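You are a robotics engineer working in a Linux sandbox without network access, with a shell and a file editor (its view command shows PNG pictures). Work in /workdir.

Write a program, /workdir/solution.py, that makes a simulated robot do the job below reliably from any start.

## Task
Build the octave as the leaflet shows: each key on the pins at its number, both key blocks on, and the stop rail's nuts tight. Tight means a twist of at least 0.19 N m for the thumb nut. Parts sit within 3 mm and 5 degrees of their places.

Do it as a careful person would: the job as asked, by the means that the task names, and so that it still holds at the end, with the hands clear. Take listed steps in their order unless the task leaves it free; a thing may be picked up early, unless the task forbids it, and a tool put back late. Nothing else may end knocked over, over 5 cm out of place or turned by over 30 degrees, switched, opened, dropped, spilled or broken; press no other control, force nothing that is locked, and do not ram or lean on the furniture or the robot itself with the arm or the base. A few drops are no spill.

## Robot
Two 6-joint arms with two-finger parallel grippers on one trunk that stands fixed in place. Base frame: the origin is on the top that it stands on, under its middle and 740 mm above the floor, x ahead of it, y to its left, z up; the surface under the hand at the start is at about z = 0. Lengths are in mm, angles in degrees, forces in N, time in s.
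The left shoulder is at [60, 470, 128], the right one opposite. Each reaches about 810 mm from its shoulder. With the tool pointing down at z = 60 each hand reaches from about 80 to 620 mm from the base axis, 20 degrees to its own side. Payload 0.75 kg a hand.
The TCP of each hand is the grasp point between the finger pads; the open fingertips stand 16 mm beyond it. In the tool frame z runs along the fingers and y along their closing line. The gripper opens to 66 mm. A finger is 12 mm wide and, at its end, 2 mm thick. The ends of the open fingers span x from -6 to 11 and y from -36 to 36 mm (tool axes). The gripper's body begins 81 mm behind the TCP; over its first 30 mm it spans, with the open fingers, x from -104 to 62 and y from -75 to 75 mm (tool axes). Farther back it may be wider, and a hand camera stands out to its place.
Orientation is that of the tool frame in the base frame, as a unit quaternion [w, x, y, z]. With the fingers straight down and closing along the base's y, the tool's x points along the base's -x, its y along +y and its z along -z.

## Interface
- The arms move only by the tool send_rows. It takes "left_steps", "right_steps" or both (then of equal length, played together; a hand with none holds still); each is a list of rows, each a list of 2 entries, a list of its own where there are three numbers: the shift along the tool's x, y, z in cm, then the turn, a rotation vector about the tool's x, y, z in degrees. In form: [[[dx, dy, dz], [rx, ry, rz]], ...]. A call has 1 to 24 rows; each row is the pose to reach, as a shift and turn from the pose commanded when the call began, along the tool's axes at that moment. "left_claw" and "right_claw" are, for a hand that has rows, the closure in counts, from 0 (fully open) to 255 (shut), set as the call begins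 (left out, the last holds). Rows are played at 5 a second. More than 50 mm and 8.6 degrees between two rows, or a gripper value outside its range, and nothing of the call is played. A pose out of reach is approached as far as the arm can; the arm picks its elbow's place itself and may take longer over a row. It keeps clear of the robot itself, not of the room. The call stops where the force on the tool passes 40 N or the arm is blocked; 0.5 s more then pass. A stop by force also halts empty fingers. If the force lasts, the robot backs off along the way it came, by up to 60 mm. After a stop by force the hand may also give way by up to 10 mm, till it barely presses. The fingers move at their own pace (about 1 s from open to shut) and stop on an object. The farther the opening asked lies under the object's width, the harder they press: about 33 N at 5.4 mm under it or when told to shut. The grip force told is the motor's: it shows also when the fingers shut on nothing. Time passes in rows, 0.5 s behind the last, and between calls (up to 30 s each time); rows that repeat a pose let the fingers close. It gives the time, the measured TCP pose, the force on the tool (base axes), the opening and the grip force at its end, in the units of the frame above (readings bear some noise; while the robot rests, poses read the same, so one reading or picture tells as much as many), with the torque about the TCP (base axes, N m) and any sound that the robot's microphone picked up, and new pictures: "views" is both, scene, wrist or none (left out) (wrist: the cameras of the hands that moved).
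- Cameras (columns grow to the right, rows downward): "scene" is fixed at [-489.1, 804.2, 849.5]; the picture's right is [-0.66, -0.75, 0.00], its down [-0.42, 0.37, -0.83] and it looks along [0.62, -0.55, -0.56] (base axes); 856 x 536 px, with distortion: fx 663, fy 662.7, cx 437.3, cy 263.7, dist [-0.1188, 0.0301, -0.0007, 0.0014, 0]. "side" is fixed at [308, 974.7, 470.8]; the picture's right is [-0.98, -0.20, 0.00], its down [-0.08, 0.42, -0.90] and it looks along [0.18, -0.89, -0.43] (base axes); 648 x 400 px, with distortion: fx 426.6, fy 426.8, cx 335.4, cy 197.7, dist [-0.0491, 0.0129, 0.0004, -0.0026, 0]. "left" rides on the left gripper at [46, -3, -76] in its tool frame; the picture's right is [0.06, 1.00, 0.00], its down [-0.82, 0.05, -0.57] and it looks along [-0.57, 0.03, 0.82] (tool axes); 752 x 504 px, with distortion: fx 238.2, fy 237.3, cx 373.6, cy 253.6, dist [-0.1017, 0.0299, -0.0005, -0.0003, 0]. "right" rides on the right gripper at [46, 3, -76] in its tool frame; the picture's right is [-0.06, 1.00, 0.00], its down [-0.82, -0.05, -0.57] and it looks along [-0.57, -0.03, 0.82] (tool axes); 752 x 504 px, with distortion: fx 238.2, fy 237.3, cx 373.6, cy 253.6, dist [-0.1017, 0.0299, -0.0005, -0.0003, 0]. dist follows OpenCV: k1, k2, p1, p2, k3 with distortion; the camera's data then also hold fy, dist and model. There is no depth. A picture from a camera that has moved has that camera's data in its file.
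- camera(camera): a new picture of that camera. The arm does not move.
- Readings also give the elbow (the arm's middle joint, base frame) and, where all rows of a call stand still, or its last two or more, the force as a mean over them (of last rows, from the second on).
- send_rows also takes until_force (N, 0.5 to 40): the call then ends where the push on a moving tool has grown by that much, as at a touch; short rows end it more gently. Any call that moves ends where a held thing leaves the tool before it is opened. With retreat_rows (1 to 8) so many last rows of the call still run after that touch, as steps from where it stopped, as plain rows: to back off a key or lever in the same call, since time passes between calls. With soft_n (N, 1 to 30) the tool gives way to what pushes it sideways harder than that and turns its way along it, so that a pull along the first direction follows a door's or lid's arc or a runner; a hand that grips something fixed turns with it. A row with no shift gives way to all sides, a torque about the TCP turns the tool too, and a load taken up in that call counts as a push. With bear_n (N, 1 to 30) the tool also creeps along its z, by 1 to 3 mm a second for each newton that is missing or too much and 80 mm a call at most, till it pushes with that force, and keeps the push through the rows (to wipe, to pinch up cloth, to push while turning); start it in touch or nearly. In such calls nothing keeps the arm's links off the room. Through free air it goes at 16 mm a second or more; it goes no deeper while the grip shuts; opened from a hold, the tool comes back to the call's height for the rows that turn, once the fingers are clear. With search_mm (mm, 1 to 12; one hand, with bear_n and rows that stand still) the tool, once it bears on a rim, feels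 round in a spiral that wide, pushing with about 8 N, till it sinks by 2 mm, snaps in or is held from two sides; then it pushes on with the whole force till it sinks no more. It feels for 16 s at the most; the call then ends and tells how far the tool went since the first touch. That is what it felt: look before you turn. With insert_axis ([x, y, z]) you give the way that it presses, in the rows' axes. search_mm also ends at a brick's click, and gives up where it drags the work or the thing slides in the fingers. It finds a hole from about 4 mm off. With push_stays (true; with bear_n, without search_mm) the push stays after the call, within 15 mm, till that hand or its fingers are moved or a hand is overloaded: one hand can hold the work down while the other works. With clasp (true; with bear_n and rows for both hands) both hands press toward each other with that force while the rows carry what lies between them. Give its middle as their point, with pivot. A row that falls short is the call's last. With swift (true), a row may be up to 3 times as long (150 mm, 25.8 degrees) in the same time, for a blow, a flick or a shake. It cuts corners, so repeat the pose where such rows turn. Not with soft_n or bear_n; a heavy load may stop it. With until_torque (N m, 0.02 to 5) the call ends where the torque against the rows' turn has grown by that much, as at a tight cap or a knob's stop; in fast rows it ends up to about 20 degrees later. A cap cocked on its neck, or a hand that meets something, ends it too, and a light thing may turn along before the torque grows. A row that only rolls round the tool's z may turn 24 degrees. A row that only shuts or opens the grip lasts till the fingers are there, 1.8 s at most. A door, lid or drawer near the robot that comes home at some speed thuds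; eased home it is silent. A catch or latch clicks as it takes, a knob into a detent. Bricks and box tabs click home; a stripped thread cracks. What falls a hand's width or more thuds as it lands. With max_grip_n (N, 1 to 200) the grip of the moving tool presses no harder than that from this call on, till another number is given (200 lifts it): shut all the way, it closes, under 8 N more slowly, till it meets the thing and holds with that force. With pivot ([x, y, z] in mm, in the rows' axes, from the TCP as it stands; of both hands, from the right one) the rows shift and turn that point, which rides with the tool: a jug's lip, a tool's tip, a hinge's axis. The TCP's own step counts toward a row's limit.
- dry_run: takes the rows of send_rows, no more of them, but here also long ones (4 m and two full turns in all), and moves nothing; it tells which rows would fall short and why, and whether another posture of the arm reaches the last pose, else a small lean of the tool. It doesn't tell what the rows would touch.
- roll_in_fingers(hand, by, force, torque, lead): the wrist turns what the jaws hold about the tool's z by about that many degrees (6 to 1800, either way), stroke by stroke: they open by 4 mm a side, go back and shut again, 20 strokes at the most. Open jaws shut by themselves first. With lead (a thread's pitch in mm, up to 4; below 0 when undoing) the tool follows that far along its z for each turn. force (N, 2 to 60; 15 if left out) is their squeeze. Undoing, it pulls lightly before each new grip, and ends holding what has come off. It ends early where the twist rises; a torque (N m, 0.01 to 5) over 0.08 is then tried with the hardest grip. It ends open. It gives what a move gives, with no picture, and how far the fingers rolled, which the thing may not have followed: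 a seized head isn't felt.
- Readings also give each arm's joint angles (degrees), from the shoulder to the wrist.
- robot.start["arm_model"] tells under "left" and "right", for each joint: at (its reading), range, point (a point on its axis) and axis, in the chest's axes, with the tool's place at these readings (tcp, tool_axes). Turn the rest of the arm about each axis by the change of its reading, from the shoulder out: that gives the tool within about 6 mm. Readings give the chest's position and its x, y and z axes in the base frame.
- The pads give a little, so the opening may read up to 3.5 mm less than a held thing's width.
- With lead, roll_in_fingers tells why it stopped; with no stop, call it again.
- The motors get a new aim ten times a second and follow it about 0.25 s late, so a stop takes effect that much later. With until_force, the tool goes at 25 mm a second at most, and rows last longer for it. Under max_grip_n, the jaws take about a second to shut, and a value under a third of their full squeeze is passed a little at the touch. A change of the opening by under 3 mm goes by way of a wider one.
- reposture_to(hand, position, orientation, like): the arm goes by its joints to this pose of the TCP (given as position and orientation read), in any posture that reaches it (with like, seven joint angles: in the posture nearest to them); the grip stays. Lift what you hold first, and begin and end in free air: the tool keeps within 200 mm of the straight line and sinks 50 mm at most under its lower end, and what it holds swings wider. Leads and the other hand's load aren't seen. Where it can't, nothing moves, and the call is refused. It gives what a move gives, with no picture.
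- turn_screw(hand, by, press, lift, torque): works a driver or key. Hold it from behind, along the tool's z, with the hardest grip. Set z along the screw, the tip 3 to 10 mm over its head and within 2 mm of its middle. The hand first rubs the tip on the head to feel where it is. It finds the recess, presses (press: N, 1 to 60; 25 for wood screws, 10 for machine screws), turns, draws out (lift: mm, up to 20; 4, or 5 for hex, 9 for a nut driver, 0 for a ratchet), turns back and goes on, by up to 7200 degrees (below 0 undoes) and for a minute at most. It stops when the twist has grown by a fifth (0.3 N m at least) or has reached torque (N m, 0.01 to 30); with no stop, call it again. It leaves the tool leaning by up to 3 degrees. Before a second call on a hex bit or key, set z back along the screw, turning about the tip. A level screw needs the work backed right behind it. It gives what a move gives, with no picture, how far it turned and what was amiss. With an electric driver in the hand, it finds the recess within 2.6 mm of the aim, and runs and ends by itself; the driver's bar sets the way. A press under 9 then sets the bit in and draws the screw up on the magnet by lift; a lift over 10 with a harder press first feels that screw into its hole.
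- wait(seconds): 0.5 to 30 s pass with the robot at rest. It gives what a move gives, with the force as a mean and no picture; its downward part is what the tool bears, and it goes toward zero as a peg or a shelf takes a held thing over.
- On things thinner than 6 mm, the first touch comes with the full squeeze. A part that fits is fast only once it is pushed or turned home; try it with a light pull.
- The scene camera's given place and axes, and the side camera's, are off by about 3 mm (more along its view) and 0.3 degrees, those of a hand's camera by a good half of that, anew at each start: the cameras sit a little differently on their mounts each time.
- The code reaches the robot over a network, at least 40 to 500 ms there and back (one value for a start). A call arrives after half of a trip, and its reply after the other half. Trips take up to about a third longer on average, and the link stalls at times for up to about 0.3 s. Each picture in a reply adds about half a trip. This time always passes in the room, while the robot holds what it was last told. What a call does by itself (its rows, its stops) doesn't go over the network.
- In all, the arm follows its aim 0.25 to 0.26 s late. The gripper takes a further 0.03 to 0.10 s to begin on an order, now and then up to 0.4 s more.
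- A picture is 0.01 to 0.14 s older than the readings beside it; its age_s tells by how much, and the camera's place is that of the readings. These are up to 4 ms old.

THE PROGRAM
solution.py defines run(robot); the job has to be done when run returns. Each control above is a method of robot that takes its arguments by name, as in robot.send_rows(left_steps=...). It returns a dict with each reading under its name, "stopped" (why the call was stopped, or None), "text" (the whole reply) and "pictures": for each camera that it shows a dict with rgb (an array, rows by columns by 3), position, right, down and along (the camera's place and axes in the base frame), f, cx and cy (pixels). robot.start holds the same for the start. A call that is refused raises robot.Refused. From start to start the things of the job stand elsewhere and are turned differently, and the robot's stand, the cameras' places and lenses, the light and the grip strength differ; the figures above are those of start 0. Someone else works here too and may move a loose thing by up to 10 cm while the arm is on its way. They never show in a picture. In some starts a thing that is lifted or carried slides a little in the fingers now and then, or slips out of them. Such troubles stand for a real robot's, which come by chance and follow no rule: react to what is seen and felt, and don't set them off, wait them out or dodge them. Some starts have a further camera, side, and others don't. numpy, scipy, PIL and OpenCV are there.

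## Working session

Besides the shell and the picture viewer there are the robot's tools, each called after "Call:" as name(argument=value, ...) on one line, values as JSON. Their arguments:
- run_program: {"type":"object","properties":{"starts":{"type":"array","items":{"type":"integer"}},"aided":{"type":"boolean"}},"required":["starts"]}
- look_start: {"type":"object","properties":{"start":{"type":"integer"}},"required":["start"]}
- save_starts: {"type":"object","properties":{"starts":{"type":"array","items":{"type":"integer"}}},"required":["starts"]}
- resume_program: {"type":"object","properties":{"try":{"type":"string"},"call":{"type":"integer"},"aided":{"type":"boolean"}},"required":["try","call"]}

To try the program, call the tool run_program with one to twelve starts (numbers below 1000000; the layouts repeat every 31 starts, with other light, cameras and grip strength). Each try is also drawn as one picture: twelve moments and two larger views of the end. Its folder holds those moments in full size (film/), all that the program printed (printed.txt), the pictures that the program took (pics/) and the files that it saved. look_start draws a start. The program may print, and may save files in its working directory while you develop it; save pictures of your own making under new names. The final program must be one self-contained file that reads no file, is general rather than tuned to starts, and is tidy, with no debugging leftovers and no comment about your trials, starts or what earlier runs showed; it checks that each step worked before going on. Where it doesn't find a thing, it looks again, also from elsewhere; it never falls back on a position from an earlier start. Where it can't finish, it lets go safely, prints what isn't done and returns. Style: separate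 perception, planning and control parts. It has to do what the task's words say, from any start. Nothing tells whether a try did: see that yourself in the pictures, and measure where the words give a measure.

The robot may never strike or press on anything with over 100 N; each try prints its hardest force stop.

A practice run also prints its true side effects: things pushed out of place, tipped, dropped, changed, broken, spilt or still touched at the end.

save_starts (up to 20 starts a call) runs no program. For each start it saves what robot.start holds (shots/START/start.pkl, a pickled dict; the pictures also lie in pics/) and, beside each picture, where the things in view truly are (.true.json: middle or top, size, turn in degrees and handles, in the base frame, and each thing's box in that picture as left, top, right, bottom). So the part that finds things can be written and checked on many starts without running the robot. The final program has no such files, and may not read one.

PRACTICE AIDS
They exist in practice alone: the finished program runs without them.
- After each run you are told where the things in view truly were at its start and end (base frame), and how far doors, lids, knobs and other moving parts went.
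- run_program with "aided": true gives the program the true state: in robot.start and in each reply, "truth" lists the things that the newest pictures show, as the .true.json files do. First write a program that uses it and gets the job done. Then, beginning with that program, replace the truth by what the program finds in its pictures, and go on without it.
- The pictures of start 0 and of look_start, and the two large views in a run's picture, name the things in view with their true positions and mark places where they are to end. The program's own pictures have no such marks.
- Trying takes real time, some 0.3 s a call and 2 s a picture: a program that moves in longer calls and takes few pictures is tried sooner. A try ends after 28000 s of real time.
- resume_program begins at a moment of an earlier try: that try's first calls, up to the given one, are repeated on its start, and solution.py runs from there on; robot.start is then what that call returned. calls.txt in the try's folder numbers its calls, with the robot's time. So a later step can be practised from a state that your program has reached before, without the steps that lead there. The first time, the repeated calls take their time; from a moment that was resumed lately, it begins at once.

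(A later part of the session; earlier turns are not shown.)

```bash
cd /workdir; cat src/42_keys.py src/44_others.py src/46_scene.py
```

```text
# ----------------------------------------------------------------------------
# Perception: the keys
# ----------------------------------------------------------------------------


def top_view(picture, placement, x_range, y_range, z, step):
    """The picture laid onto a level plane of a part: colours, where they are valid, and the points."""
    xs, ys = np.arange(*x_range, step), np.arange(*y_range, step)
    points = apply(placement, np.stack(np.meshgrid(xs, ys, [z], indexing="ij"), -1)[:, :, 0])
    pixels = picture.pixels(points)
    clear = clear_view(picture)
    column, row = np.moveaxis(np.clip(np.round(pixels), 0, np.array(clear.shape[::-1]) - 1).astype(int), -1, 0)
    return picture.sample(pixels), picture.inside(pixels) & clear[row, column], points


def near_view(picture, z, step, radius):
    """The top view of what lies round the camera's foot."""
    x, y = picture.eye[:2]
    return top_view(picture, np.eye(4), (x - radius, x + radius), (y - radius, y + radius), z, step)


def mortise_spots(picture):
    """Dark red spots on light wood at the height of a lying key's mortise."""
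    colours, valid, points = near_view(picture, BUTTON_TOP, 1.0, 1.3 * picture.eye[2])
    green = np.log(cv2.GaussianBlur(colours[..., 1], (0, 0), 1.0).clip(0) + 15)
    around = cv2.morphologyEx(green, cv2.MORPH_CLOSE, cv2.getStructuringElement(cv2.MORPH_ELLIPSE, (11, 11)))
    smooth = cv2.GaussianBlur(colours, (0, 0), 1.5)
    depth = cv2.GaussianBlur((around - green) * (smooth[..., 0] > 1.15 * smooth[..., 1]), (0, 0), 2.0)
    peaks = valid & (depth > 0.25) & (depth >= cv2.dilate(depth, np.ones((11, 11))))
    return points[peaks][np.argsort(-depth[peaks])[:40]]


def strip_colour(picture, key, x0, x1, z):
    """The typical colour along a stretch of a key's middle line, or None if it is out of sight."""
    points = apply(key, np.linspace((x0, 0, z), (x1, 0, z), 15))
    points = points[picture.shows(points)]
    return np.median(picture.colours(points), axis=0) if len(points) >= 3 else None


def kind_of_key(picture, key):
    """The numbers that a key lying like this may have, by its ivory or ebony; none if it is no key."""
    stick, cover = strip_colour(picture, key, 36, 120, STICK_TOP), strip_colour(picture, key, -115, -35, 30)
    if stick is None or cover is None or stick[0] < 1.04 * stick[2] or stick[0] < 0.95 * stick[1]:
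        return ()
    warmth = np.log((stick[0] + 10) / (stick[2] + 10) * (cover[2] + 10) / (cover[0] + 10))
    if cover[0] < 0.55 * stick[0]:
        return SHARPS
    return NATURALS if warmth > 0.05 and cover[2] > stick[2] else ()


def find_keys(picture, ignore):
    """The keys that lie upright in the picture, as their poses and the numbers that they may have."""
    yaws = np.arange(0, 360, 2.0)
    found = []
    for spot in mortise_spots(picture):
        if ignore(spot):
            continue
        fits = []
        for number in (NATURALS[1], SHARPS[0]):
            back = balance_pin_x(number) * np.c_[np.cos(np.radians(yaws)), np.sin(np.radians(yaws))]
            places = np.c_[spot[:2] - back, yaws]
            rating, coverage = rate_places(KEY_SHAPES[number], picture, places, 3)
            merit = (rating * coverage + 0.1) / (coverage + 0.3)
            turned = np.where(np.abs(wrapped(yaws - yaws[merit.argmax()])) > 170, merit, 0)
            for i in (merit.argmax(), turned.argmax()):
                kind = kind_of_key(picture, flat(*places[i])) if merit[i] > 0.55 else ()
                if number in kind:
                    fits += [(fit_shape(KEY_SHAPES[n], [picture], flat(*places[i]), LYING), kind) for n in kind]
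        fit, kind = max(fits, key=lambda pair: pair[0].share, default=(None, ()))
        if kind and fit.good(90, 0.86):
            found.append((fit, kind))
    return found


# Pen strokes of the printed digits, in mm from a digit's middle.
DIGIT_STROKES = {
    "0": [(0, 5.7, -2.4, 4.6, -3.3, 0, -2.4, -4.6, 0, -5.7, 2.4, -4.6, 3.3, 0, 2.4, 4.6, 0, 5.7)],
    "1": [(-3, 3.8, 0.4, 5.7, 0.4, -5.6), (-3.2, -5.7, 3.9, -5.7)],
    "2": [(-3.3, 3.4, -2, 5.3, 0, 5.8, 2.2, 5.2, 3.1, 3, 2, 0.7, -2, -2.8, -3.4, -5.6, 3.7, -5.6)],
    "3": [(-3.2, 3.6, -2, 5.4, 0.3, 5.8, 2.8, 4.6, 3, 2.3, 1.5, 0.5, -0.8, 0.2),
          (1.5, 0.2, 3.4, -2, 3, -4.6, 0.5, -5.8, -2.2, -5.4, -3.5, -3.5)],
    "4": [(2, -5.8, 2, 5.7, 1.3, 5.7, -3.9, -2.8, 4.1, -2.8)],
    "5": [(3.1, 5.6, -2.6, 5.6, -3, 0, 0, 1.3, 2.5, 0.5, 3.5, -2, 2.6, -5, 0, -5.8, -2.2, -5.3, -3.3, -3.8)],
    "6": [(3, 4.3, 1.7, 5.6, -0.5, 5.7, -2.7, 3.8, -3.3, 0, -2.8, -4, -1, -5.7, 1.5, -5.6, 3.2, -3.6,
           3.2, -0.8, 1.5, 1.1, -1, 1, -3, -0.8)],
    "7": [(-3.6, 5.6, 3.4, 5.6, 0.4, 0.3, -0.9, -5.8)],
    "8": [(0, 0.3, -2.8, 1.6, -2.9, 4.4, 0, 5.8, 2.9, 4.4, 2.8, 1.6, 0, 0.3,
           -3.1, -1.2, -3.2, -4.4, 0, -5.9, 3.2, -4.4, 3.1, -1.2, 0, 0.3)],
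    "9": [(-3, -4.3, -1.7, -5.6, 0.5, -5.7, 2.7, -3.8, 3.3, 0, 2.8, 4, 1, 5.7, -1.5, 5.6, -3.2, 3.6,
           -3.2, 0.8, -1.5, -1.1, 1, -1, 3, 0.8)],
}
LABEL_X, LABEL_STEP = 59.2, 0.25


def label_pattern(number, blur):
    """A key's printed number, dark on light, 17 mm high and 10.5 mm wide."""
    text = str(number)
    scale = 1.0 if len(text) == 1 else 0.52
    ink = np.zeros((68 * 4, 42 * 4), np.uint8)
    for i, digit in enumerate(text):
        for stroke in DIGIT_STROKES[digit]:
            points = (np.reshape(stroke, (-1, 2)) + (10.7 * (i - (len(text) - 1) / 2), 0)) * (scale, -scale)
            pixels = points * 4 / LABEL_STEP + np.array(ink.shape[::-1]) / 2
            cv2.polylines(ink, [np.round(pixels).astype(np.int32)], False, 255, round(8.8 * scale / LABEL_STEP))
    small = cv2.resize(ink, (42, 68), interpolation=cv2.INTER_AREA).astype(np.float32)
    return -cv2.GaussianBlur(small, (0, 0), blur / LABEL_STEP)


LABELS = {number: [label_pattern(number, blur) for blur in (0.4, 0.7, 1.0)] for number in KEYS}


def read_label(picture, key):
    """How well the number on a key matches each of the twelve (-1 to 1), and how much the view is worth."""
    colours, valid, _ = top_view(picture, key, (LABEL_X - 9.9, LABEL_X + 10), (-5.85, 5.9), STICK_TOP, LABEL_STEP)
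    sight = picture.eye - apply(key, (LABEL_X, 0, STICK_TOP))
    if not valid.all():
        return np.zeros(len(KEYS)), 0.0
    patch = np.ascontiguousarray((colours @ np.float32([0.5, 0.4, 0.1]))[::-1, ::-1])
    matches = [max(cv2.matchTemplate(patch, pattern, cv2.TM_CCOEFF_NORMED).max() for pattern in LABELS[number])
               for number in KEYS]
    return np.array(matches), (250 / norm(sight)) ** 4 * (unit(sight) @ key[:3, 2]) ** 3


# ----------------------------------------------------------------------------
# Perception: the blocks, the rail, the nuts and the walls, all told from the green mat
# ----------------------------------------------------------------------------


def redness(colours):
    return np.log((colours[..., 0].clip(0) + 12) / (colours[..., 1].clip(0) + 12))


def against_mat(colours, valid):
    """How much redder and how much darker than the mat each point of a top view is."""
    red, light = redness(colours), np.log(colours[..., 1].clip(0) + 12)
    mat = valid & (red < np.percentile(red[valid], 15) + 0.08)
    return red - np.median(red[mat]), np.median(light[mat]) - light


def block_colour(red, dark):
    return np.maximum(np.clip(dark / 0.7, 0, 1), np.clip(1.5 - np.abs(red - 0.28) / 0.12, 0, 1))


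def rail_colour(red, dark):
    return np.clip(red / 0.7, 0, 1) * np.clip(1.0 + 0.5 * dark, 0.5, 1)


def brass_colour(red, dark):
    return np.clip(red / 0.3, 0, 1)


def bar_places(picture, z, length, width, colour, ignore, count):
    """Rough poses of level rectangles of that size and colour, the clearest first."""
    step = 2.0
    colours, valid, points = near_view(picture, z, step, 1.4 * picture.eye[2])
    if valid.sum() < 500:
        return []
    layers = np.dstack([colour(*against_mat(colours, valid)) * valid, valid]).astype(np.float32)
    size, long, wide = layers.shape[0], round(length / step), round(width / step)
    peaks = []
    for yaw in np.arange(0, 180, 600 / length) if length > width else [0]:
        spin = cv2.getRotationMatrix2D((size / 2, size / 2), -yaw, 1)
        turned = cv2.warpAffine(layers, spin, (size, size))

        def mean(rows, columns, offset=(0, 0), unseen=0.3):
            total = np.roll(cv2.blur(turned, (columns, rows)), offset, (0, 1))
            return (total[..., 0] + 0.2 * unseen) / (total[..., 1] + 0.2)
        sides = [mean(long, 4, (0, k * (wide // 2 + 4))) for k in (1, -1)]
        ends = [mean(4, wide, (k * (long // 2 + 4), 0)) for k in (1, -1)]
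        merit = mean(long - 2, wide - 2, unseen=0.0) - 0.3 * sum(sides) - 0.15 * sum(ends)
        tops = np.argwhere((merit > 0.15) & (merit >= cv2.dilate(merit, np.ones((9, 9)))))
        for (row, column), (c, r) in zip(tops, np.c_[tops[:, ::-1], np.ones(len(tops))] @ cv2.invertAffineTransform(spin).T):
            peaks.append((merit[row, column], *(points[0, 0, :2] + step * np.array([r, c])), yaw))
    chosen = []
    for _, x, y, yaw in sorted(peaks, reverse=True):
        if len(chosen) < count and all(norm(p[:2, 3] - (x, y)) > 25 for p in chosen) and not ignore((x, y, z - 3)):
            chosen.append(flat(x, y, yaw))
    return chosen


def either_way(shape, pictures, guess, blockers=()):
    """The fits of the shape as guessed and turned end for end, the better one first."""
    fits = [max((fit_shape(shape, pictures, guess @ way @ shift(x), STANDING, (8, 5, 3, 2, 1.5), blockers)
                 for x in (-7, 0, 7)), key=lambda fit: fit.share) for way in (np.eye(4), TURNED)]
    return sorted(fits, key=lambda fit: -fit.share - end_share(fit))


def end_share(fit):
    """The share of the samples near a long part's ends that lie on edges."""
    hits = np.concatenate([m.hits(fit.pose)[np.abs(m.points[:, 0]) > 55] for m in fit.matches])
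    return hits.sum() / (len(hits) + 3)


def find_blocks(picture, ignore):
    fits = [either_way(BLOCK, [picture], place)[0]
            for place in bar_places(picture, BLOCK_HEIGHT, 140, 40, block_colour, ignore, 3)]
    return [fit for fit in fits if fit.good(70, 0.62)]


def find_rails(picture, ignore):
    fits = [either_way(RAIL, [picture], place)[0]
            for place in bar_places(picture, RAIL_HEIGHT, 240, 14, rail_colour, ignore, 2)]
    return [fit for fit in fits if fit.good(110, 0.85)]


def find_nuts(picture, ignore):
    fits = [fit_shape(NUT, [picture], place, LYING, (4, 2.5, 1.5))
            for place in bar_places(picture, NUT_HEIGHT, 22, 22, brass_colour, ignore, 5)]
    return [fit for fit in fits if fit.good(55, 0.85)]


def mat_edge(picture, start, direction):
    """How far the mat reaches from a point in a direction, or None if its edge is not in view."""
    heading = np.degrees(np.arctan2(direction[1], direction[0]))
    colours, valid, _ = top_view(picture, flat(*start, heading), (0, 260), (-120, 120), 0.0, 2.0)
    if valid[:30].sum() < 300:
        return None
    red = redness(colours)
    green = red < np.median(red[:30][valid[:30]]) + 0.17
    seen = valid.sum(1)
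    beyond = (seen >= 15) & ((green & valid).sum(1) < 0.15 * seen)
    lasting = np.flatnonzero(np.convolve(beyond, np.ones(10), "valid") == 10)
    return 2.0 * lasting[0] if len(lasting) else None


# ----------------------------------------------------------------------------
# Perception: what is known of the scene
# ----------------------------------------------------------------------------

NEARBY = (4, 4, 2, 0.4, 0.4, 1.5)
IN_HAND = (3, 0.7, 2, 1.2, 5, 0.8)
NUT_IN_HAND = (2, 0.7, 2, 0.2, 0.5, 0.1)


class Load:
    """A part in a hand, with its pose in the tool's axes."""

    def __init__(self, arm, part, in_hand):
        self.arm, self.part, self.in_hand = arm, part, in_hand
        self.share = 0.95

    def tool_for(self, placement):
        return placement @ inv(self.in_hand)


class Scene:
    """The frame, the parts and the walls, kept up to date from pictures."""

    def __init__(self, shoulders):
        self.parts = parts_in_order()
        self.frame = None
        self.assembly = FRAME
        self.right_wall, self.back_wall = -590.0, 740.0
        self.mat_edges = {"right": [], "back": []}
        self.robot = [Solid(prism_corners(20, 0, 55, 0, 900))]
        for x, y, _ in shoulders:
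            self.robot += [Solid(prism_corners(x, y, radius, 0, top)) for radius, top in ((112, 20), (74, 82), (52, 175))]

    def loose(self):
        return [part for part in self.parts if part.seat is None]

    def missing(self):
        return [part for part in self.loose() if part.pose is None]

    def set_seat(self, part, seat):
        """Note that the part sits on the frame or, with None, that it does not."""
        part.seat, part.pose = seat, None
        self.assembly = Shape()
        self.assembly.include(FRAME, np.eye(4))
        for other in self.parts:
            if other.seat is not None:
                self.assembly.include(other.shape, other.seat, 0.5 if other.number else 0.1)

    def things(self, but=None):
        """The solids of the frame with all that is on it, and of the loose parts."""
        lying = [solid for part in self.loose() if part is not but and part.pose is not None
                 for solid in part.shape.body(part.pose)]
        return self.assembly.body(self.frame) + lying

    def obstacles(self, but=None):
        return self.things(but) + placed(PINS, self.frame) + self.robot

    def surroundings(self):
        """The walls, and the room behind the frame that the leaflet stands in."""
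        leaflet = [(x + 0.25 * z, y, z) for x in (182, 400) for y in (-270, 270) for z in (0, 320)]
        return [Solid(leaflet).placed(flat(*self.frame[:2, 3], 0)),
                Solid(box_corners((-300, -900, 0), (1000, self.right_wall, 900))),
                Solid(box_corners((self.back_wall, -900, 0), (1000, 900, 900)))]

    def find_frame(self, picture, blockers=()):
        """Update the frame's pose; returns whether the picture shows it."""
        fit = fit_shape(self.assembly, [picture], self.frame, NEARBY, blockers=blockers, expected=levelled(self.frame))
        if not fit.good(60, 0.62):
            yaws = yaw_of(self.frame) + np.arange(-24, 25, 3.0)
            fit = search_frame(self.assembly, picture.behind(blockers), self.frame[:2, 3], 114, yaws, NEARBY)
        if fit.good(60, 0.62):
            self.frame = fit.pose
        return fit.good(60, 0.62)

    def track(self, part, picture):
        """Refine the pose of a loose part; returns whether it is about where it was."""
        spread = STANDING if part.shape is BLOCK else (10, 10, 2, 0.5, 0.5, 5)
        things = self.things(but=part)
        for offsets, enough in (((0,), 0.93), ((0, -5, 5), 0.85), ((0, -5, 5, -11, 11), 0)):
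            guesses = [part.pose @ shift(x, y) for x in offsets for y in offsets]
            fit = best_fit(part.shape, [picture], guesses, spread, blockers=things)
            if fit.good(40, enough):
                break
        other = part.number and self.number_of(picture, fit.pose, KEYS) not in (None, part.number)
        found = fit.good(40, 0.7 if part.shape is BLOCK else 0.78) and not other
        if found:
            part.seen_at(fit.pose)
        return found

    def track_load(self, load, picture):
        """Update how the part lies in the hand; returns whether it was seen there."""
        pivot = apply(inv(load.in_hand), (2.5, 0, 16))
        before = picture.tool @ load.in_hand
        spread = NUT_IN_HAND if load.part.shape is NUT else IN_HAND
        fit = fit_shape(load.part.shape, [picture], before, spread, (4, 2.5, 1.5), pivot=pivot)
        for slides, drops, pitches in (((0, -4, 4), (0, -4), (0,)), ((0, -6, 6), (0, -3, -7), (0, -5, 5, -10, 10, -16, 16))):
            if fit.good(25, load.share - 0.06):
                break
            guesses = [before @ shift(*pivot) @ shift(x, 0, z) @ turn("y", pitch) @ shift(*-pivot)
                       for x in slides for z in drops for pitch in pitches]
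            other = best_fit(load.part.shape, [picture], guesses, spread, pivot=pivot)
            fit = other if other.good(25, fit.share + 0.04) else fit
        if fit.good(25, 0.55):
            load.in_hand, load.share = inv(picture.tool) @ fit.pose, fit.share
        return fit.good(25, 0.55)

    def discover(self, picture):
        """Look in the picture for the parts that are missing. Returns what needs a closer look:
        the shapes and poses of blocks, and of keys whose number could not be read."""
        wanted = {part.shape for part in self.missing()}
        hints = []
        for fit, kind in find_keys(picture, self._taken) if wanted - {BLOCK, RAIL, NUT} else ():
            if not self.name_key(picture, fit.pose, kind):
                hints.append((KEY_SHAPES[kind[0]], fit.pose))
        for shape, finder in ((RAIL, find_rails), (NUT, find_nuts), (BLOCK, find_blocks)):
            for fit in finder(picture.behind(self.things() + self.robot), self._taken) if shape in wanted else ():
                if shape is BLOCK:
                    hints.append((shape, fit.pose))
                else:
                    self.assign(shape, fit.pose)
        self._measure_walls(picture)
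        return hints

    def assign(self, shape, placement):
        """Take the thing that lies there for a missing part of that shape, by its side if there are two."""
        side = "left" if placement[1, 3] > self.frame[1, 3] else "right"
        wanted = [part for part in self.missing() if part.shape is shape]
        if wanted and not self._taken(placement[:3, 3]):
            max(wanted, key=lambda part: part.side == side).seen_at(placement)

    def name_key(self, picture, placement, kind):
        """Take the key that lies there for the one whose number it bears; returns whether that was legible."""
        number = self.number_of(picture, placement, kind)
        if number and self.parts[number - 1].seat is None:
            self.parts[number - 1].seen_at(placement)
        return number is not None

    def examine(self, shape, placement, pictures):
        """Settle from closer pictures what a hint is; returns whether they were enough for that."""
        if shape is not BLOCK:
            keys = find_keys(pictures[-1], lambda spot: norm(spot[:2] - placement[:2, 3]) > 40)
            return any([self.name_key(pictures[-1], fit.pose, kind) for fit, kind in keys])
        best, other = either_way(BLOCK, pictures, placement, self.things())
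        sure = best.good(80, 0.68) and end_share(best) > end_share(other) + 0.25 / len(pictures)
        if sure:
            self.assign(BLOCK, best.pose)
        return sure or best.share < 0.45

    @staticmethod
    def number_of(picture, key, kind):
        """The number printed on a key, if the picture shows it beyond doubt."""
        matches, worth = read_label(picture, key)
        second, best = sorted(kind, key=lambda number: matches[number - 1])[-2:]
        clear = worth > 0.25 and matches[best - 1] > max(0.8, matches[second - 1] + 0.025)
        return best if clear else None

    def on_frame(self, point):
        return (np.abs(apply(inv(self.frame), point)[:2]) < (180, 132)).all()

    def _taken(self, spot):
        """Whether something known, or the leaflet, stands at this spot, or it is off the table."""
        point = np.array([spot[0], spot[1], 6.0])
        beyond = point[0] > self.back_wall + 30 or point[1] < self.right_wall - 60
        solids = self.things() + self.robot + self.surroundings()[:1]
        return beyond or self.on_frame(point) or any(solid.depth(point) > -5 for solid in solids)

    def _measure_walls(self, picture):
        if picture.eye[1] < -400:
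            self.mat_edges["right"].append(mat_edge(picture, (450, -480), (0, -1)))
        self.mat_edges["back"].append(mat_edge(picture, (640, np.sign(picture.eye[1]) * 450), (1, 0)))
        right, back = ([edge for edge in self.mat_edges[name] if edge] for name in ("right", "back"))
        self.right_wall = min(-580.0, -475 - np.median(right)) if right else self.right_wall
        self.back_wall = max(730.0, 635 + np.median(back)) if back else self.back_wall
```

```bash
cd /workdir; cat src/48_plan.py src/50_arm.py
```

```text
# ----------------------------------------------------------------------------
# Planning: grips, places to set a part down, and ways through the air
# ----------------------------------------------------------------------------

SAFE_HEIGHT = 100.0
PICK_HOVER = 30.0
PICK_CLEARANCE, RELEASE_CLEARANCE = 14.0, 6.0


class Plan:
    """One move of a part by one arm, from its source to a seat on the frame or else to a free spot."""

    def __init__(self, cost, arm, source, grip, seat=None, spot=None):
        self.cost, self.arm, self.source, self.grip, self.seat, self.spot = cost, arm, source, grip, seat, spot


def hand_solids(tool, opening):
    return finger_shape(round(opening)).body(tool) + placed(HAND_BODY, tool)


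def crowding(tool, opening, obstacles):
    """A cost that grows as the fingers or the hand's body come near other things."""
    fingers = gap(finger_shape(round(opening)).body(tool), obstacles, 5.0)
    body = gap(placed(HAND_BODY, tool), obstacles, 20.0)
    return 0.1 * (5 - fingers) ** 2 + 0.02 * (20 - body) ** 2


def over_seat(part, seat, height):
    """The part's pose in the frame at a height over its seat. Low down, a key's front is
    dipped, so that it is on its front pin too before the fingers let go."""
    if not part.number or height > 20:
        return shift(z=height) @ seat
    dip = np.clip(np.degrees((height - 3.5) / 155), 0, 2.5)
    return shift(z=height) @ seat @ shift(balance_pin_x(part.number)) @ turn("y", -dip) @ shift(-balance_pin_x(part.number))


def release_height(scene, part, seat, grip):
    """How low over its seat the part can be brought before the opened fingers touch its neighbours."""
    neighbours = scene.assembly.solids + PINS
    fingers = finger_shape(round(part.width + RELEASE_CLEARANCE))
    for height in np.arange(0.0, 20.0):
        if gap(fingers.body(over_seat(part, seat, height) @ grip), neighbours, 1.0) >= 1.0:
            return height
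    return 20.0


def pick_options(scene, arm, part, placement, grips):
    """The ways in which the arm can take the part lying so, the plainest grips first:
    the grip's own cost, the whole cost, the part's pose as it is gripped, and the grip."""
    obstacles = scene.obstacles(but=part) + scene.surroundings()
    for cost, grip in grips:
        for source in (placement @ turned for turned in part.turns):
            if arm.reaches(source @ grip, PICK_HOVER):
                yield cost, cost + crowding(source @ grip, part.width + PICK_CLEARANCE, obstacles), source, grip


def plan_seating(scene, arm, part, placement):
    """The best way for this arm to bring the part lying so to its seat, or None."""
    best = None
    for least, cost, source, grip in pick_options(scene, arm, part, placement, part.grips):
        if best and least >= best.cost:
            break
        for seat in part.seats:
            if (best is None or cost < best.cost) and arm.reaches(scene.frame @ seat @ grip, part.entry + 10):
                total = cost + seating_cost(scene, part, seat, grip)
                if best is None or total < best.cost:
                    best = Plan(total, arm, source, grip, seat=seat)
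    return best


def seating_cost(scene, part, seat, grip):
    if part.shape is NUT:
        return (1 + unit(seat[:2, 3]) @ seat[:2, 0]) / 2
    highest = 11.0 if part.number else 6.0
    height = release_height(scene, part, seat, grip)
    body = gap(placed(HAND_BODY, seat @ grip), scene.assembly.solids + PINS, 12.0)
    return 0.1 * height + max(0.0, height - highest) + 0.05 * (12 - body) ** 2


def free_spots(scene, part, yaws, near):
    """Poses on the table where the part would lie clear of everything, the nearest first."""
    obstacles = scene.obstacles(but=part) + scene.surroundings()
    spots = [flat(x, y, yaw) for x in range(150, 500, 30) for y in range(-450, 451, 30) for yaw in yaws]
    for spot in sorted(spots, key=lambda spot: norm(spot[:2, 3] - near)):
        if not scene.on_frame(spot[:3, 3]) and gap(part.shape.body(spot), obstacles, 25.0) >= 25.0:
            yield spot


def stopovers(scene, part, taker):
    """Where the part can be laid down for the arm that is to seat it. For a nut, the top of a
    key block may be the only such place that both hands reach."""
    seat = scene.frame @ part.seats[0]
    near = (260, scene.frame[1, 3] + taker.outward * (170 if part.shape is NUT else 260))
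    yaws = range(0, 360, 45) if part.shape is NUT else [yaw_of(seat) + yaw for yaw in (0, 180, 90)]
    spots = list(islice(free_spots(scene, part, yaws, near), 80))
    for block in scene.parts if part.shape is NUT else ():
        if block.shape is BLOCK and block.seat is not None:
            spots += [scene.frame @ block.seat @ flat(10, 0, yaw, BLOCK_HEIGHT) for yaw in yaws]
    return spots


def plan_fetch(scene, arms, part):
    """The best way to bring the part to a spot from which it can be seated, or None."""
    seat = scene.frame @ part.seats[0]
    if part.shape is NUT:
        taker = min(arms, key=lambda arm: norm(arm.kinematics.shoulder - seat[:3, 3]))
    else:
        taker = next(arm for arm in arms if arm.side == part.side)
    options = {}
    for arm in arms:
        for _, cost, source, grip in pick_options(scene, arm, part, part.pose, part.fetch_grips):
            key = (arm, id(grip)) if part.shape is NUT else len(options)
            if key not in options or cost < options[key].cost:
                options[key] = Plan(cost, arm, source, grip)
    obstacles = scene.obstacles(but=part) + scene.surroundings()
    best = None
    for rank, spot in enumerate(stopovers(scene, part, taker)):
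        for option in sorted(options.values(), key=lambda option: option.cost):
            cost, tool = option.cost + 0.02 * rank, spot @ option.grip
            if best and cost >= best.cost:
                break
            if option.arm.reaches(tool, PICK_HOVER):
                cost += crowding(tool, part.width + PICK_CLEARANCE, obstacles)
                onward = plan_seating(scene, taker, part, spot) if best is None or cost < best.cost else None
                if onward and onward.cost < 10:
                    best = Plan(cost, option.arm, option.source, option.grip, spot=spot)
    return best


def plan_move(scene, arms, part):
    plans = [plan_seating(scene, arm, part, part.pose) for arm in arms]
    direct = min(filter(None, plans), key=lambda plan: plan.cost + 2 * (plan.arm.side != part.side), default=None)
    if direct and direct.cost < 10:
        return direct
    fetch = plan_fetch(scene, arms, part)
    return fetch if fetch and (direct is None or fetch.cost + 3 < direct.cost) else direct


def plan_way(scene, arm, goal, load=None):
    """Poses that lead the hand to the goal: up, across over everything on the table, and down.
    Wide turns are made where there is room for them."""
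    carried = hand_solids(np.eye(4), arm.opening()) + (load.part.shape.body(load.in_hand) if load else [])
    tall = scene.surroundings() + scene.robot

    def raised(tool):
        lowest = min(solid.low[2] for solid in placed(carried, tool))
        return arm.pulled_in(shift(z=max(0.0, SAFE_HEIGHT - lowest)) @ tool)

    def in_the_open(tool, turned=0.0):
        level = turn("z", turned) @ tool
        return raised(pose(level[:3, :3], (310, arm.outward * 290, tool[2, 3])))

    first, last = raised(arm.tool()), raised(goal)
    detours = [[], [in_the_open(first)], [in_the_open(last)]]
    detours += [[in_the_open(first, a), in_the_open(last, b)] for a in (0, -35, 35) for b in (0, -35, 35)]
    best, least = None, np.inf
    for detour in detours:
        way = [first, *detour, last, goal]
        route = arm.route(way, 220.0)
        if route is not None:
            squeeze = sum(25 - gap(placed(carried, arm.kinematics.forward(joints)), tall, 25.0) for joints in route)
            if squeeze + len(route) < least:
                best, least = way, squeeze + len(route)
            if squeeze < 1:
                break
    if best is None:
        raise Trouble(f"the {arm.side} hand has no way to {goal[:3, 3].round()}")
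    return best


def viewpoints(arm, near=None):
    """Hand poses that show the table on the arm's side; those round a given place come first."""
    views = [(430, 170, -90, 0), (430, 320, -90, 0), (430, 460, -90, 0), (280, 460, 0, 10), (570, 440, 0, 0),
             (600, 330, -60, -10), (260, 300, -90, 0), (200, 290, 0, 15), (500, 460, -45, 0), (330, 400, -135, 0),
             (250, 120, -90, 0), (450, 245, -90, 0), (450, 390, -90, 0)]
    if arm.side == "left":
        views += [(500, 580, 0, 5), (300, 580, 0, 10)]
    poses = [arm.pulled_in(hand_pose(x, arm.outward * y, 200, arm.outward * yaw, lean)) for x, y, yaw, lean in views]
    return poses if near is None else sorted(poses, key=lambda view: norm(view[:2, 3] - near[:2, 3]))


def close_views(scene, arm, shape, placement):
    """Hand poses that show a key's number from above, or a block's profile from its sides."""
    if shape is BLOCK:
        target, distance = apply(placement, (0, 0, 30)), 105
        attitudes = [(yaw + side, lean) for yaw, lean in ((0, -30), (0, -15), (35, -25), (-35, -25), (0, 0))
                     for side in (90, -90)]
    else:
        target, distance = apply(placement, (35, 0, STICK_TOP)), 110
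        attitudes = [(yaw, lean) for lean in (0, -20, 20) for yaw in (90, -90, 0, 180)]
    obstacles = scene.obstacles() + scene.surroundings()
    for yaw, lean in attitudes:
        view = hand_pose(*target, yaw_of(placement) + yaw, lean) @ shift(z=-distance)
        near = arm.pulled_in(view)
        if norm(near[:3, 3] - view[:3, 3]) < 40 and crowding(near, FULL_OPENING, obstacles) < 0.1 and arm.reaches(shift(z=-5) @ near):
            yield near


def calibration_views(arm, frame):
    views = [(-70, 30, 200, 0, 0), (-110, 0, 135, -35, -15), (-20, 70, 135, 30, 5), (-40, 60, 150, -85, 0),
             (-10, 60, 135, -165, 15), (-60, 20, 120, -100, -20)]
    return [arm.pulled_in(frame @ hand_pose(x, arm.outward * y, z, arm.outward * yaw, lean))
            for x, y, z, yaw, lean in views]


# ----------------------------------------------------------------------------
# Control: one arm
# ----------------------------------------------------------------------------

JOINTS = [0, 1, 3, 4, 5, 6]
STRETCH_LIMIT = 594.0
FULL_OPENING = 66.0


class Trouble(Exception):
    """A step did not work."""


class Kinematics:
    """The chain of joints, angles in degrees."""

    def __init__(self, model, chest):
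        self.home = np.array(model["at"])[JOINTS]
        self.limits = np.array(model["range"])[JOINTS]
        self.points = np.array(model["point"])[JOINTS] + chest
        self.axes = unit(np.array(model["axis"])[JOINTS])
        self.home_tool = pose(nearest_rotation(np.array(model["tool_axes"]).T), np.array(model["tcp"]) + chest)
        self.shoulder = self.points[1]
        self.wrist = apply(inv(self.home_tool), self.points[4])

    def chain(self, joints):
        """The tool's pose, and each joint's axis and a point on it."""
        link, axes, points = np.eye(4), [], []
        for axis, point, angle in zip(self.axes, self.points, np.radians(joints - self.home)):
            axes.append(link[:3, :3] @ axis)
            points.append(apply(link, point))
            rotation = rotation_of(axis * angle)
            link = link @ pose(rotation, point - rotation @ point)
        return link @ self.home_tool, np.array(axes), np.array(points)

    def forward(self, joints):
        return self.chain(joints)[0]

    def inverse(self, goal, joints):
        """The joint angles for the goal that are near the given ones, or None."""
        for _ in range(40):
            tool, axes, points = self.chain(joints)
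            error = np.r_[(goal[:3, 3] - tool[:3, 3]) / 200, rotation_vector(goal @ inv(tool))]
            if norm(error) < 1e-6:
                return joints
            slopes = np.r_[np.cross(axes, tool[:3, 3] - points).T / 200, axes.T]
            step = np.degrees(np.linalg.solve(slopes.T @ slopes + 1e-6 * np.eye(6), slopes.T @ error))
            joints = joints + step * min(1.0, 20 / np.abs(step).max())
        return None

    def solve(self, goal):
        """The joint angles for the goal with the elbow up and the wrist not flipped, or None."""
        def heading(point):
            return np.degrees(np.arctan2(*(point - self.shoulder)[1::-1]))
        swing = wrapped(heading(apply(goal, self.wrist)) - heading(self.points[4]))
        joints = np.array([self.home[0] + swing * np.sign(self.axes[0, 2]), 10, 80, 0, 90, 0])
        tool, axes, _ = self.chain(joints)
        joints[5] = rotation_vector(goal @ inv(tool)) @ axes[5] * 180 / np.pi
        joints = self.inverse(goal, joints)
        return None if joints is None else wrapped(joints)

    def stretch(self, tool):
        return norm(apply(tool, self.wrist) - self.shoulder)

    def gravity(self, joints):
        """Roughly the torque of the arm's weight about each joint, in N m."""
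        tool, axes, points = self.chain(joints)
        weights = ((1, (points[1] + points[2]) / 2, 8.0), (2, (points[2] + points[4]) / 2, 9.0),
                   (5, (points[4] + tool[:3, 3]) / 2, 8.0))
        return np.array([sum(force * np.cross(centre - points[j], -UP) @ axes[j]
                             for link, centre, force in weights if link >= j) for j in range(6)]) / 1000


class Friction:
    """By how many degrees each joint's command has to lead it: a sag under the arm's weight,
    and half a dead band in the direction of travel. Both are learnt from the moves."""

    def __init__(self):
        self.values = np.array([[0, 0, 0.16, 0], [-0.07, -0.175, 0.45, 0.1], [0.08, -0.13, 0.21, 0.065],
                                [0, -0.2, 0.12, 0], [0.03, -0.2, 0.22, 0], [0, 0, 0.17, 0]])
        self.doubt = np.array([np.diag(np.square([0.15, 0.05, 0.15, 0.05])) for _ in range(6)])

    @staticmethod
    def _terms(gravity, direction):
        return np.c_[np.ones(6), gravity, direction, direction * np.abs(gravity)]

    def lead(self, gravity, direction):
        return (self._terms(gravity, direction) * self.values).sum(1)

    def learn(self, gravity, direction, shortfall):
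        terms = self._terms(gravity, direction)
        for j in np.flatnonzero(np.abs(direction) > 0.9):
            self.doubt[j] += np.diag(np.square([0.02, 0.002, 0.01, 0.002]))
            gain = self.doubt[j] @ terms[j] / (terms[j] @ self.doubt[j] @ terms[j] + 0.12 ** 2)
            self.values[j] += gain * np.clip(shortfall[j], -0.6, 0.6)
            self.doubt[j] -= np.outer(gain, terms[j] @ self.doubt[j])


class Arm:
    """Moves one hand to true poses. The joint readings are off by constant offsets."""

    def __init__(self, link, side):
        start = link.robot.start
        self.link, self.side = link, side
        self.kinematics = Kinematics(start["arm_model"][side], np.array(start["chest position"]))
        self.friction = Friction()
        self.offsets = np.zeros(6)
        self.given_mount = inv(self.read_pose()) @ camera_pose(start["pictures"][side])
        self.mount = self.given_mount
        self.aim = None
        self.outward = 1 if side == "left" else -1

    def reading(self, name):
        return self.link.readings[f"{self.side}_{name}"]

    def read_pose(self):
        w, x, y, z = self.reading("orientation")
        return pose(Rotation.from_quat([x, y, z, w]).as_matrix(), self.reading("position"))

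    def read_joints(self):
        rough = np.array(self.reading("joint angles"))[JOINTS]
        exact = self.kinematics.inverse(self.read_pose(), rough)
        return rough if exact is None or np.abs(exact - rough).max() > 1 else exact

    def tool(self):
        return self.kinematics.forward(self.read_joints() + self.offsets)

    def opening(self):
        return self.reading("grip_width")

    def look(self):
        data = self.link.picture(self.side)
        return self.picture_from(data, self.read_joints(), self.opening())

    def picture_from(self, data, joints, opening):
        tool = self.kinematics.forward(joints + self.offsets)
        picture = Picture(data, tool @ self.mount, finger_shape(round(opening)).body(tool))
        picture.tool, picture.source = tool, (data, joints, opening)
        return picture

    def route(self, goals, speed, joints=None):
        """Joint angles, one set a row, along straight lines through the goals; None if out of reach."""
        joints = self.read_joints() + self.offsets if joints is None else joints
        rows = [joints]
        for goal in goals:
            legs = (self._leg(rows[-1], goal, speed, way) for way in (0, 1))
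            leg = next((leg for leg in legs if leg), None)
            if leg is None:
                return None
            rows += leg
        return np.array(rows)

    def _leg(self, joints, goal, speed, long_way):
        start = self.kinematics.forward(joints)
        heading = wrapped(yaw_of(goal[:, [1]]) - yaw_of(start[:, [1]]))
        heading -= 360 * np.sign(heading) * long_way
        rest = rotation_vector(inv(turn("z", heading) @ start) @ goal)
        travel = goal[:3, 3] - start[:3, 3]
        count = max(norm(travel) / (0.2 * speed), (abs(heading) + np.degrees(norm(rest))) / min(6.5, 0.06 * speed))
        ramp = 3 if count > 3 and speed > 80 else 1
        pace = np.convolve(np.ones(max(1, int(np.ceil(count)))), np.ones(ramp))
        rows, least = [], min(1.5, self.slack(joints) - 0.5)
        for part in np.cumsum(pace) / pace.sum():
            rotation = (turn("z", heading * part) @ start)[:3, :3] @ rotation_of(rest * part)
            joints = self.kinematics.inverse(pose(rotation, start[:3, 3] + travel * part), joints)
            if joints is None or self.slack(joints) < least:
                return None
            rows.append(joints)
        return rows

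    def slack(self, joints):
        """How far the joints stay from their limits, and the elbow from being straight."""
        read = joints - self.offsets
        low, high = self.kinematics.limits.T
        return min(*(read - low), *(high - read), read[2] - 12)

    def reaches(self, goal, lift=0.0):
        """Whether the hand gets to the goal, and straight up from it, with room for corrections."""
        if self.kinematics.stretch(shift(z=lift) @ goal) > STRETCH_LIMIT:
            return False
        joints = self.kinematics.solve(goal)
        return joints is not None and self.slack(joints) > 4

    def pulled_in(self, goal):
        """The goal, drawn level toward the shoulder as far as needed to be within reach."""
        out = apply(goal, self.kinematics.wrist) - self.kinematics.shoulder
        excess = norm(out[:2]) - np.sqrt((STRETCH_LIMIT - 2) ** 2 - out[2] ** 2)
        return shift(*(-unit(out[:2]) * max(0.0, excess))) @ goal

    def move(self, *goals, speed=160.0, opening=None, contact=False, settle=True, **options):
        """Go through the goals. With settle, the joints are left at rest in the middle of their
        dead bands, where they do not creep. With contact, the hand may be held back."""
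        self.resume()
        route = self.route(goals, speed)
        if route is None:
            raise Trouble(f"the {self.side} hand cannot reach {goals[-1][:3, 3].round()}")
        direction = np.clip(np.diff(route, axis=0) * len(route) / 0.1, -1, 1)
        gravity = [self.kinematics.gravity(joints) for joints in route]
        plan = [(0, 0.9 * direction[0])] + [(i + 1, way) for i, way in enumerate(direction)]
        plan += [plan[-1]] * 2 + [(len(route) - 1, np.zeros(6))] if settle else []
        rows = [route[i] - self.offsets + self.friction.lead(gravity[i], way) for i, way in plan]
        stopped = self.play([self.kinematics.forward(joints) for joints in rows], opening, **options)
        if settle and not (contact or stopped):
            self.friction.learn(gravity[-1], direction[-1], route[-1] - self.offsets - self.read_joints())
        if stopped and not contact:
            raise Trouble(f"the {self.side} hand was stopped: {stopped}")
        return stopped

    def play(self, aims, opening=None, **options):
        """Send commanded poses as rows; returns why the robot stopped, if it did."""
        if opening is not None:
            options[f"{self.side}_claw"] = int(np.clip(round(255 * (1 - opening / FULL_OPENING)), 0, 255))
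        aims = self._within_row_limits(aims)
        for first in range(0, len(aims), 24):
            chunk = aims[first:first + 24]
            twists = [to_twist(inv(self.aim) @ aim) for aim in chunk]
            options[f"{self.side}_steps"] = [[(t[:3] / 10).tolist(), t[3:].tolist()] for t in twists]
            reply = self.link.call("send_rows", **options)
            self.aim = chunk[-1]
            if reply["stopped"] or any("out of reach" in name for name in reply):
                self.aim = None
                return reply["stopped"] or "out of reach"
        return None

    def _within_row_limits(self, aims):
        rows = [self.aim]
        for aim in aims:
            last = rows[-1]
            step = to_twist(inv(last) @ aim)
            count = int(max(norm(step[:3]) / 48, norm(step[3:]) / 8.2)) + 1
            rows += [last @ from_twist(step * (i + 1) / count) for i in range(count)]
        return rows[1:]

    def resume(self):
        """If the commanded pose is not known, command the one at which the arm stands."""
        if self.aim is not None:
            return
        joints = self.read_joints()
        aim = self.kinematics.forward(joints + self.friction.lead(self.kinematics.gravity(joints), np.zeros(6)))
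        x, y, z, w = Rotation.from_matrix(aim[:3, :3]).as_quat()
        self.link.call("reposture_to", hand=self.side, position=aim[:3, 3].tolist(), orientation=[w, x, y, z],
                       like=self.reading("joint angles"))
        self.aim = aim

    def grip(self, opening, **options):
        self.resume()
        self.play([self.aim] * 4, opening, **options)
        return self.opening()

    def wrist(self):
        """The wrist's roll; it grows as the hand turns clockwise, seen from behind."""
        return self.read_joints()[5] * np.sign(self.kinematics.axes[5] @ self.kinematics.home_tool[:3, 2])

    def roll(self, degrees, step=22.0):
        """Turn the hand about its own axis; returns the torque with which it then twists on."""
        self.resume()
        count = int(abs(degrees) / step) + 1
        angles = [degrees * min(1.0, (i + 1) / count) for i in range(count + 2)]
        reply = self.link.call("send_rows", **{f"{self.side}_steps": [[[0, 0, 0], [0, 0, angle]] for angle in angles]})
        self.aim = None if reply["stopped"] else self.aim @ turn("z", degrees)
        if reply["stopped"]:
            raise Trouble(f"the {self.side} hand was stopped: {reply['stopped']}")
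        return -self.read_pose()[:3, 2] @ self.reading("wrist_torque")


class Link:
    """The connection to the robot; it keeps the latest readings."""

    def __init__(self, robot):
        self.robot = robot
        self.readings = robot.start

    def call(self, name, **arguments):
        try:
            self.readings = getattr(self.robot, name)(**arguments)
        except self.robot.Refused as refusal:
            raise Trouble(f"{name} was refused: {refusal}") from refusal
        return self.readings

    def picture(self, camera):
        return self.robot.camera(camera=camera)["pictures"][camera]


def camera_pose(data):
    return pose(nearest_rotation(np.c_[data["right"], data["down"], data["along"]]), data["position"])
```

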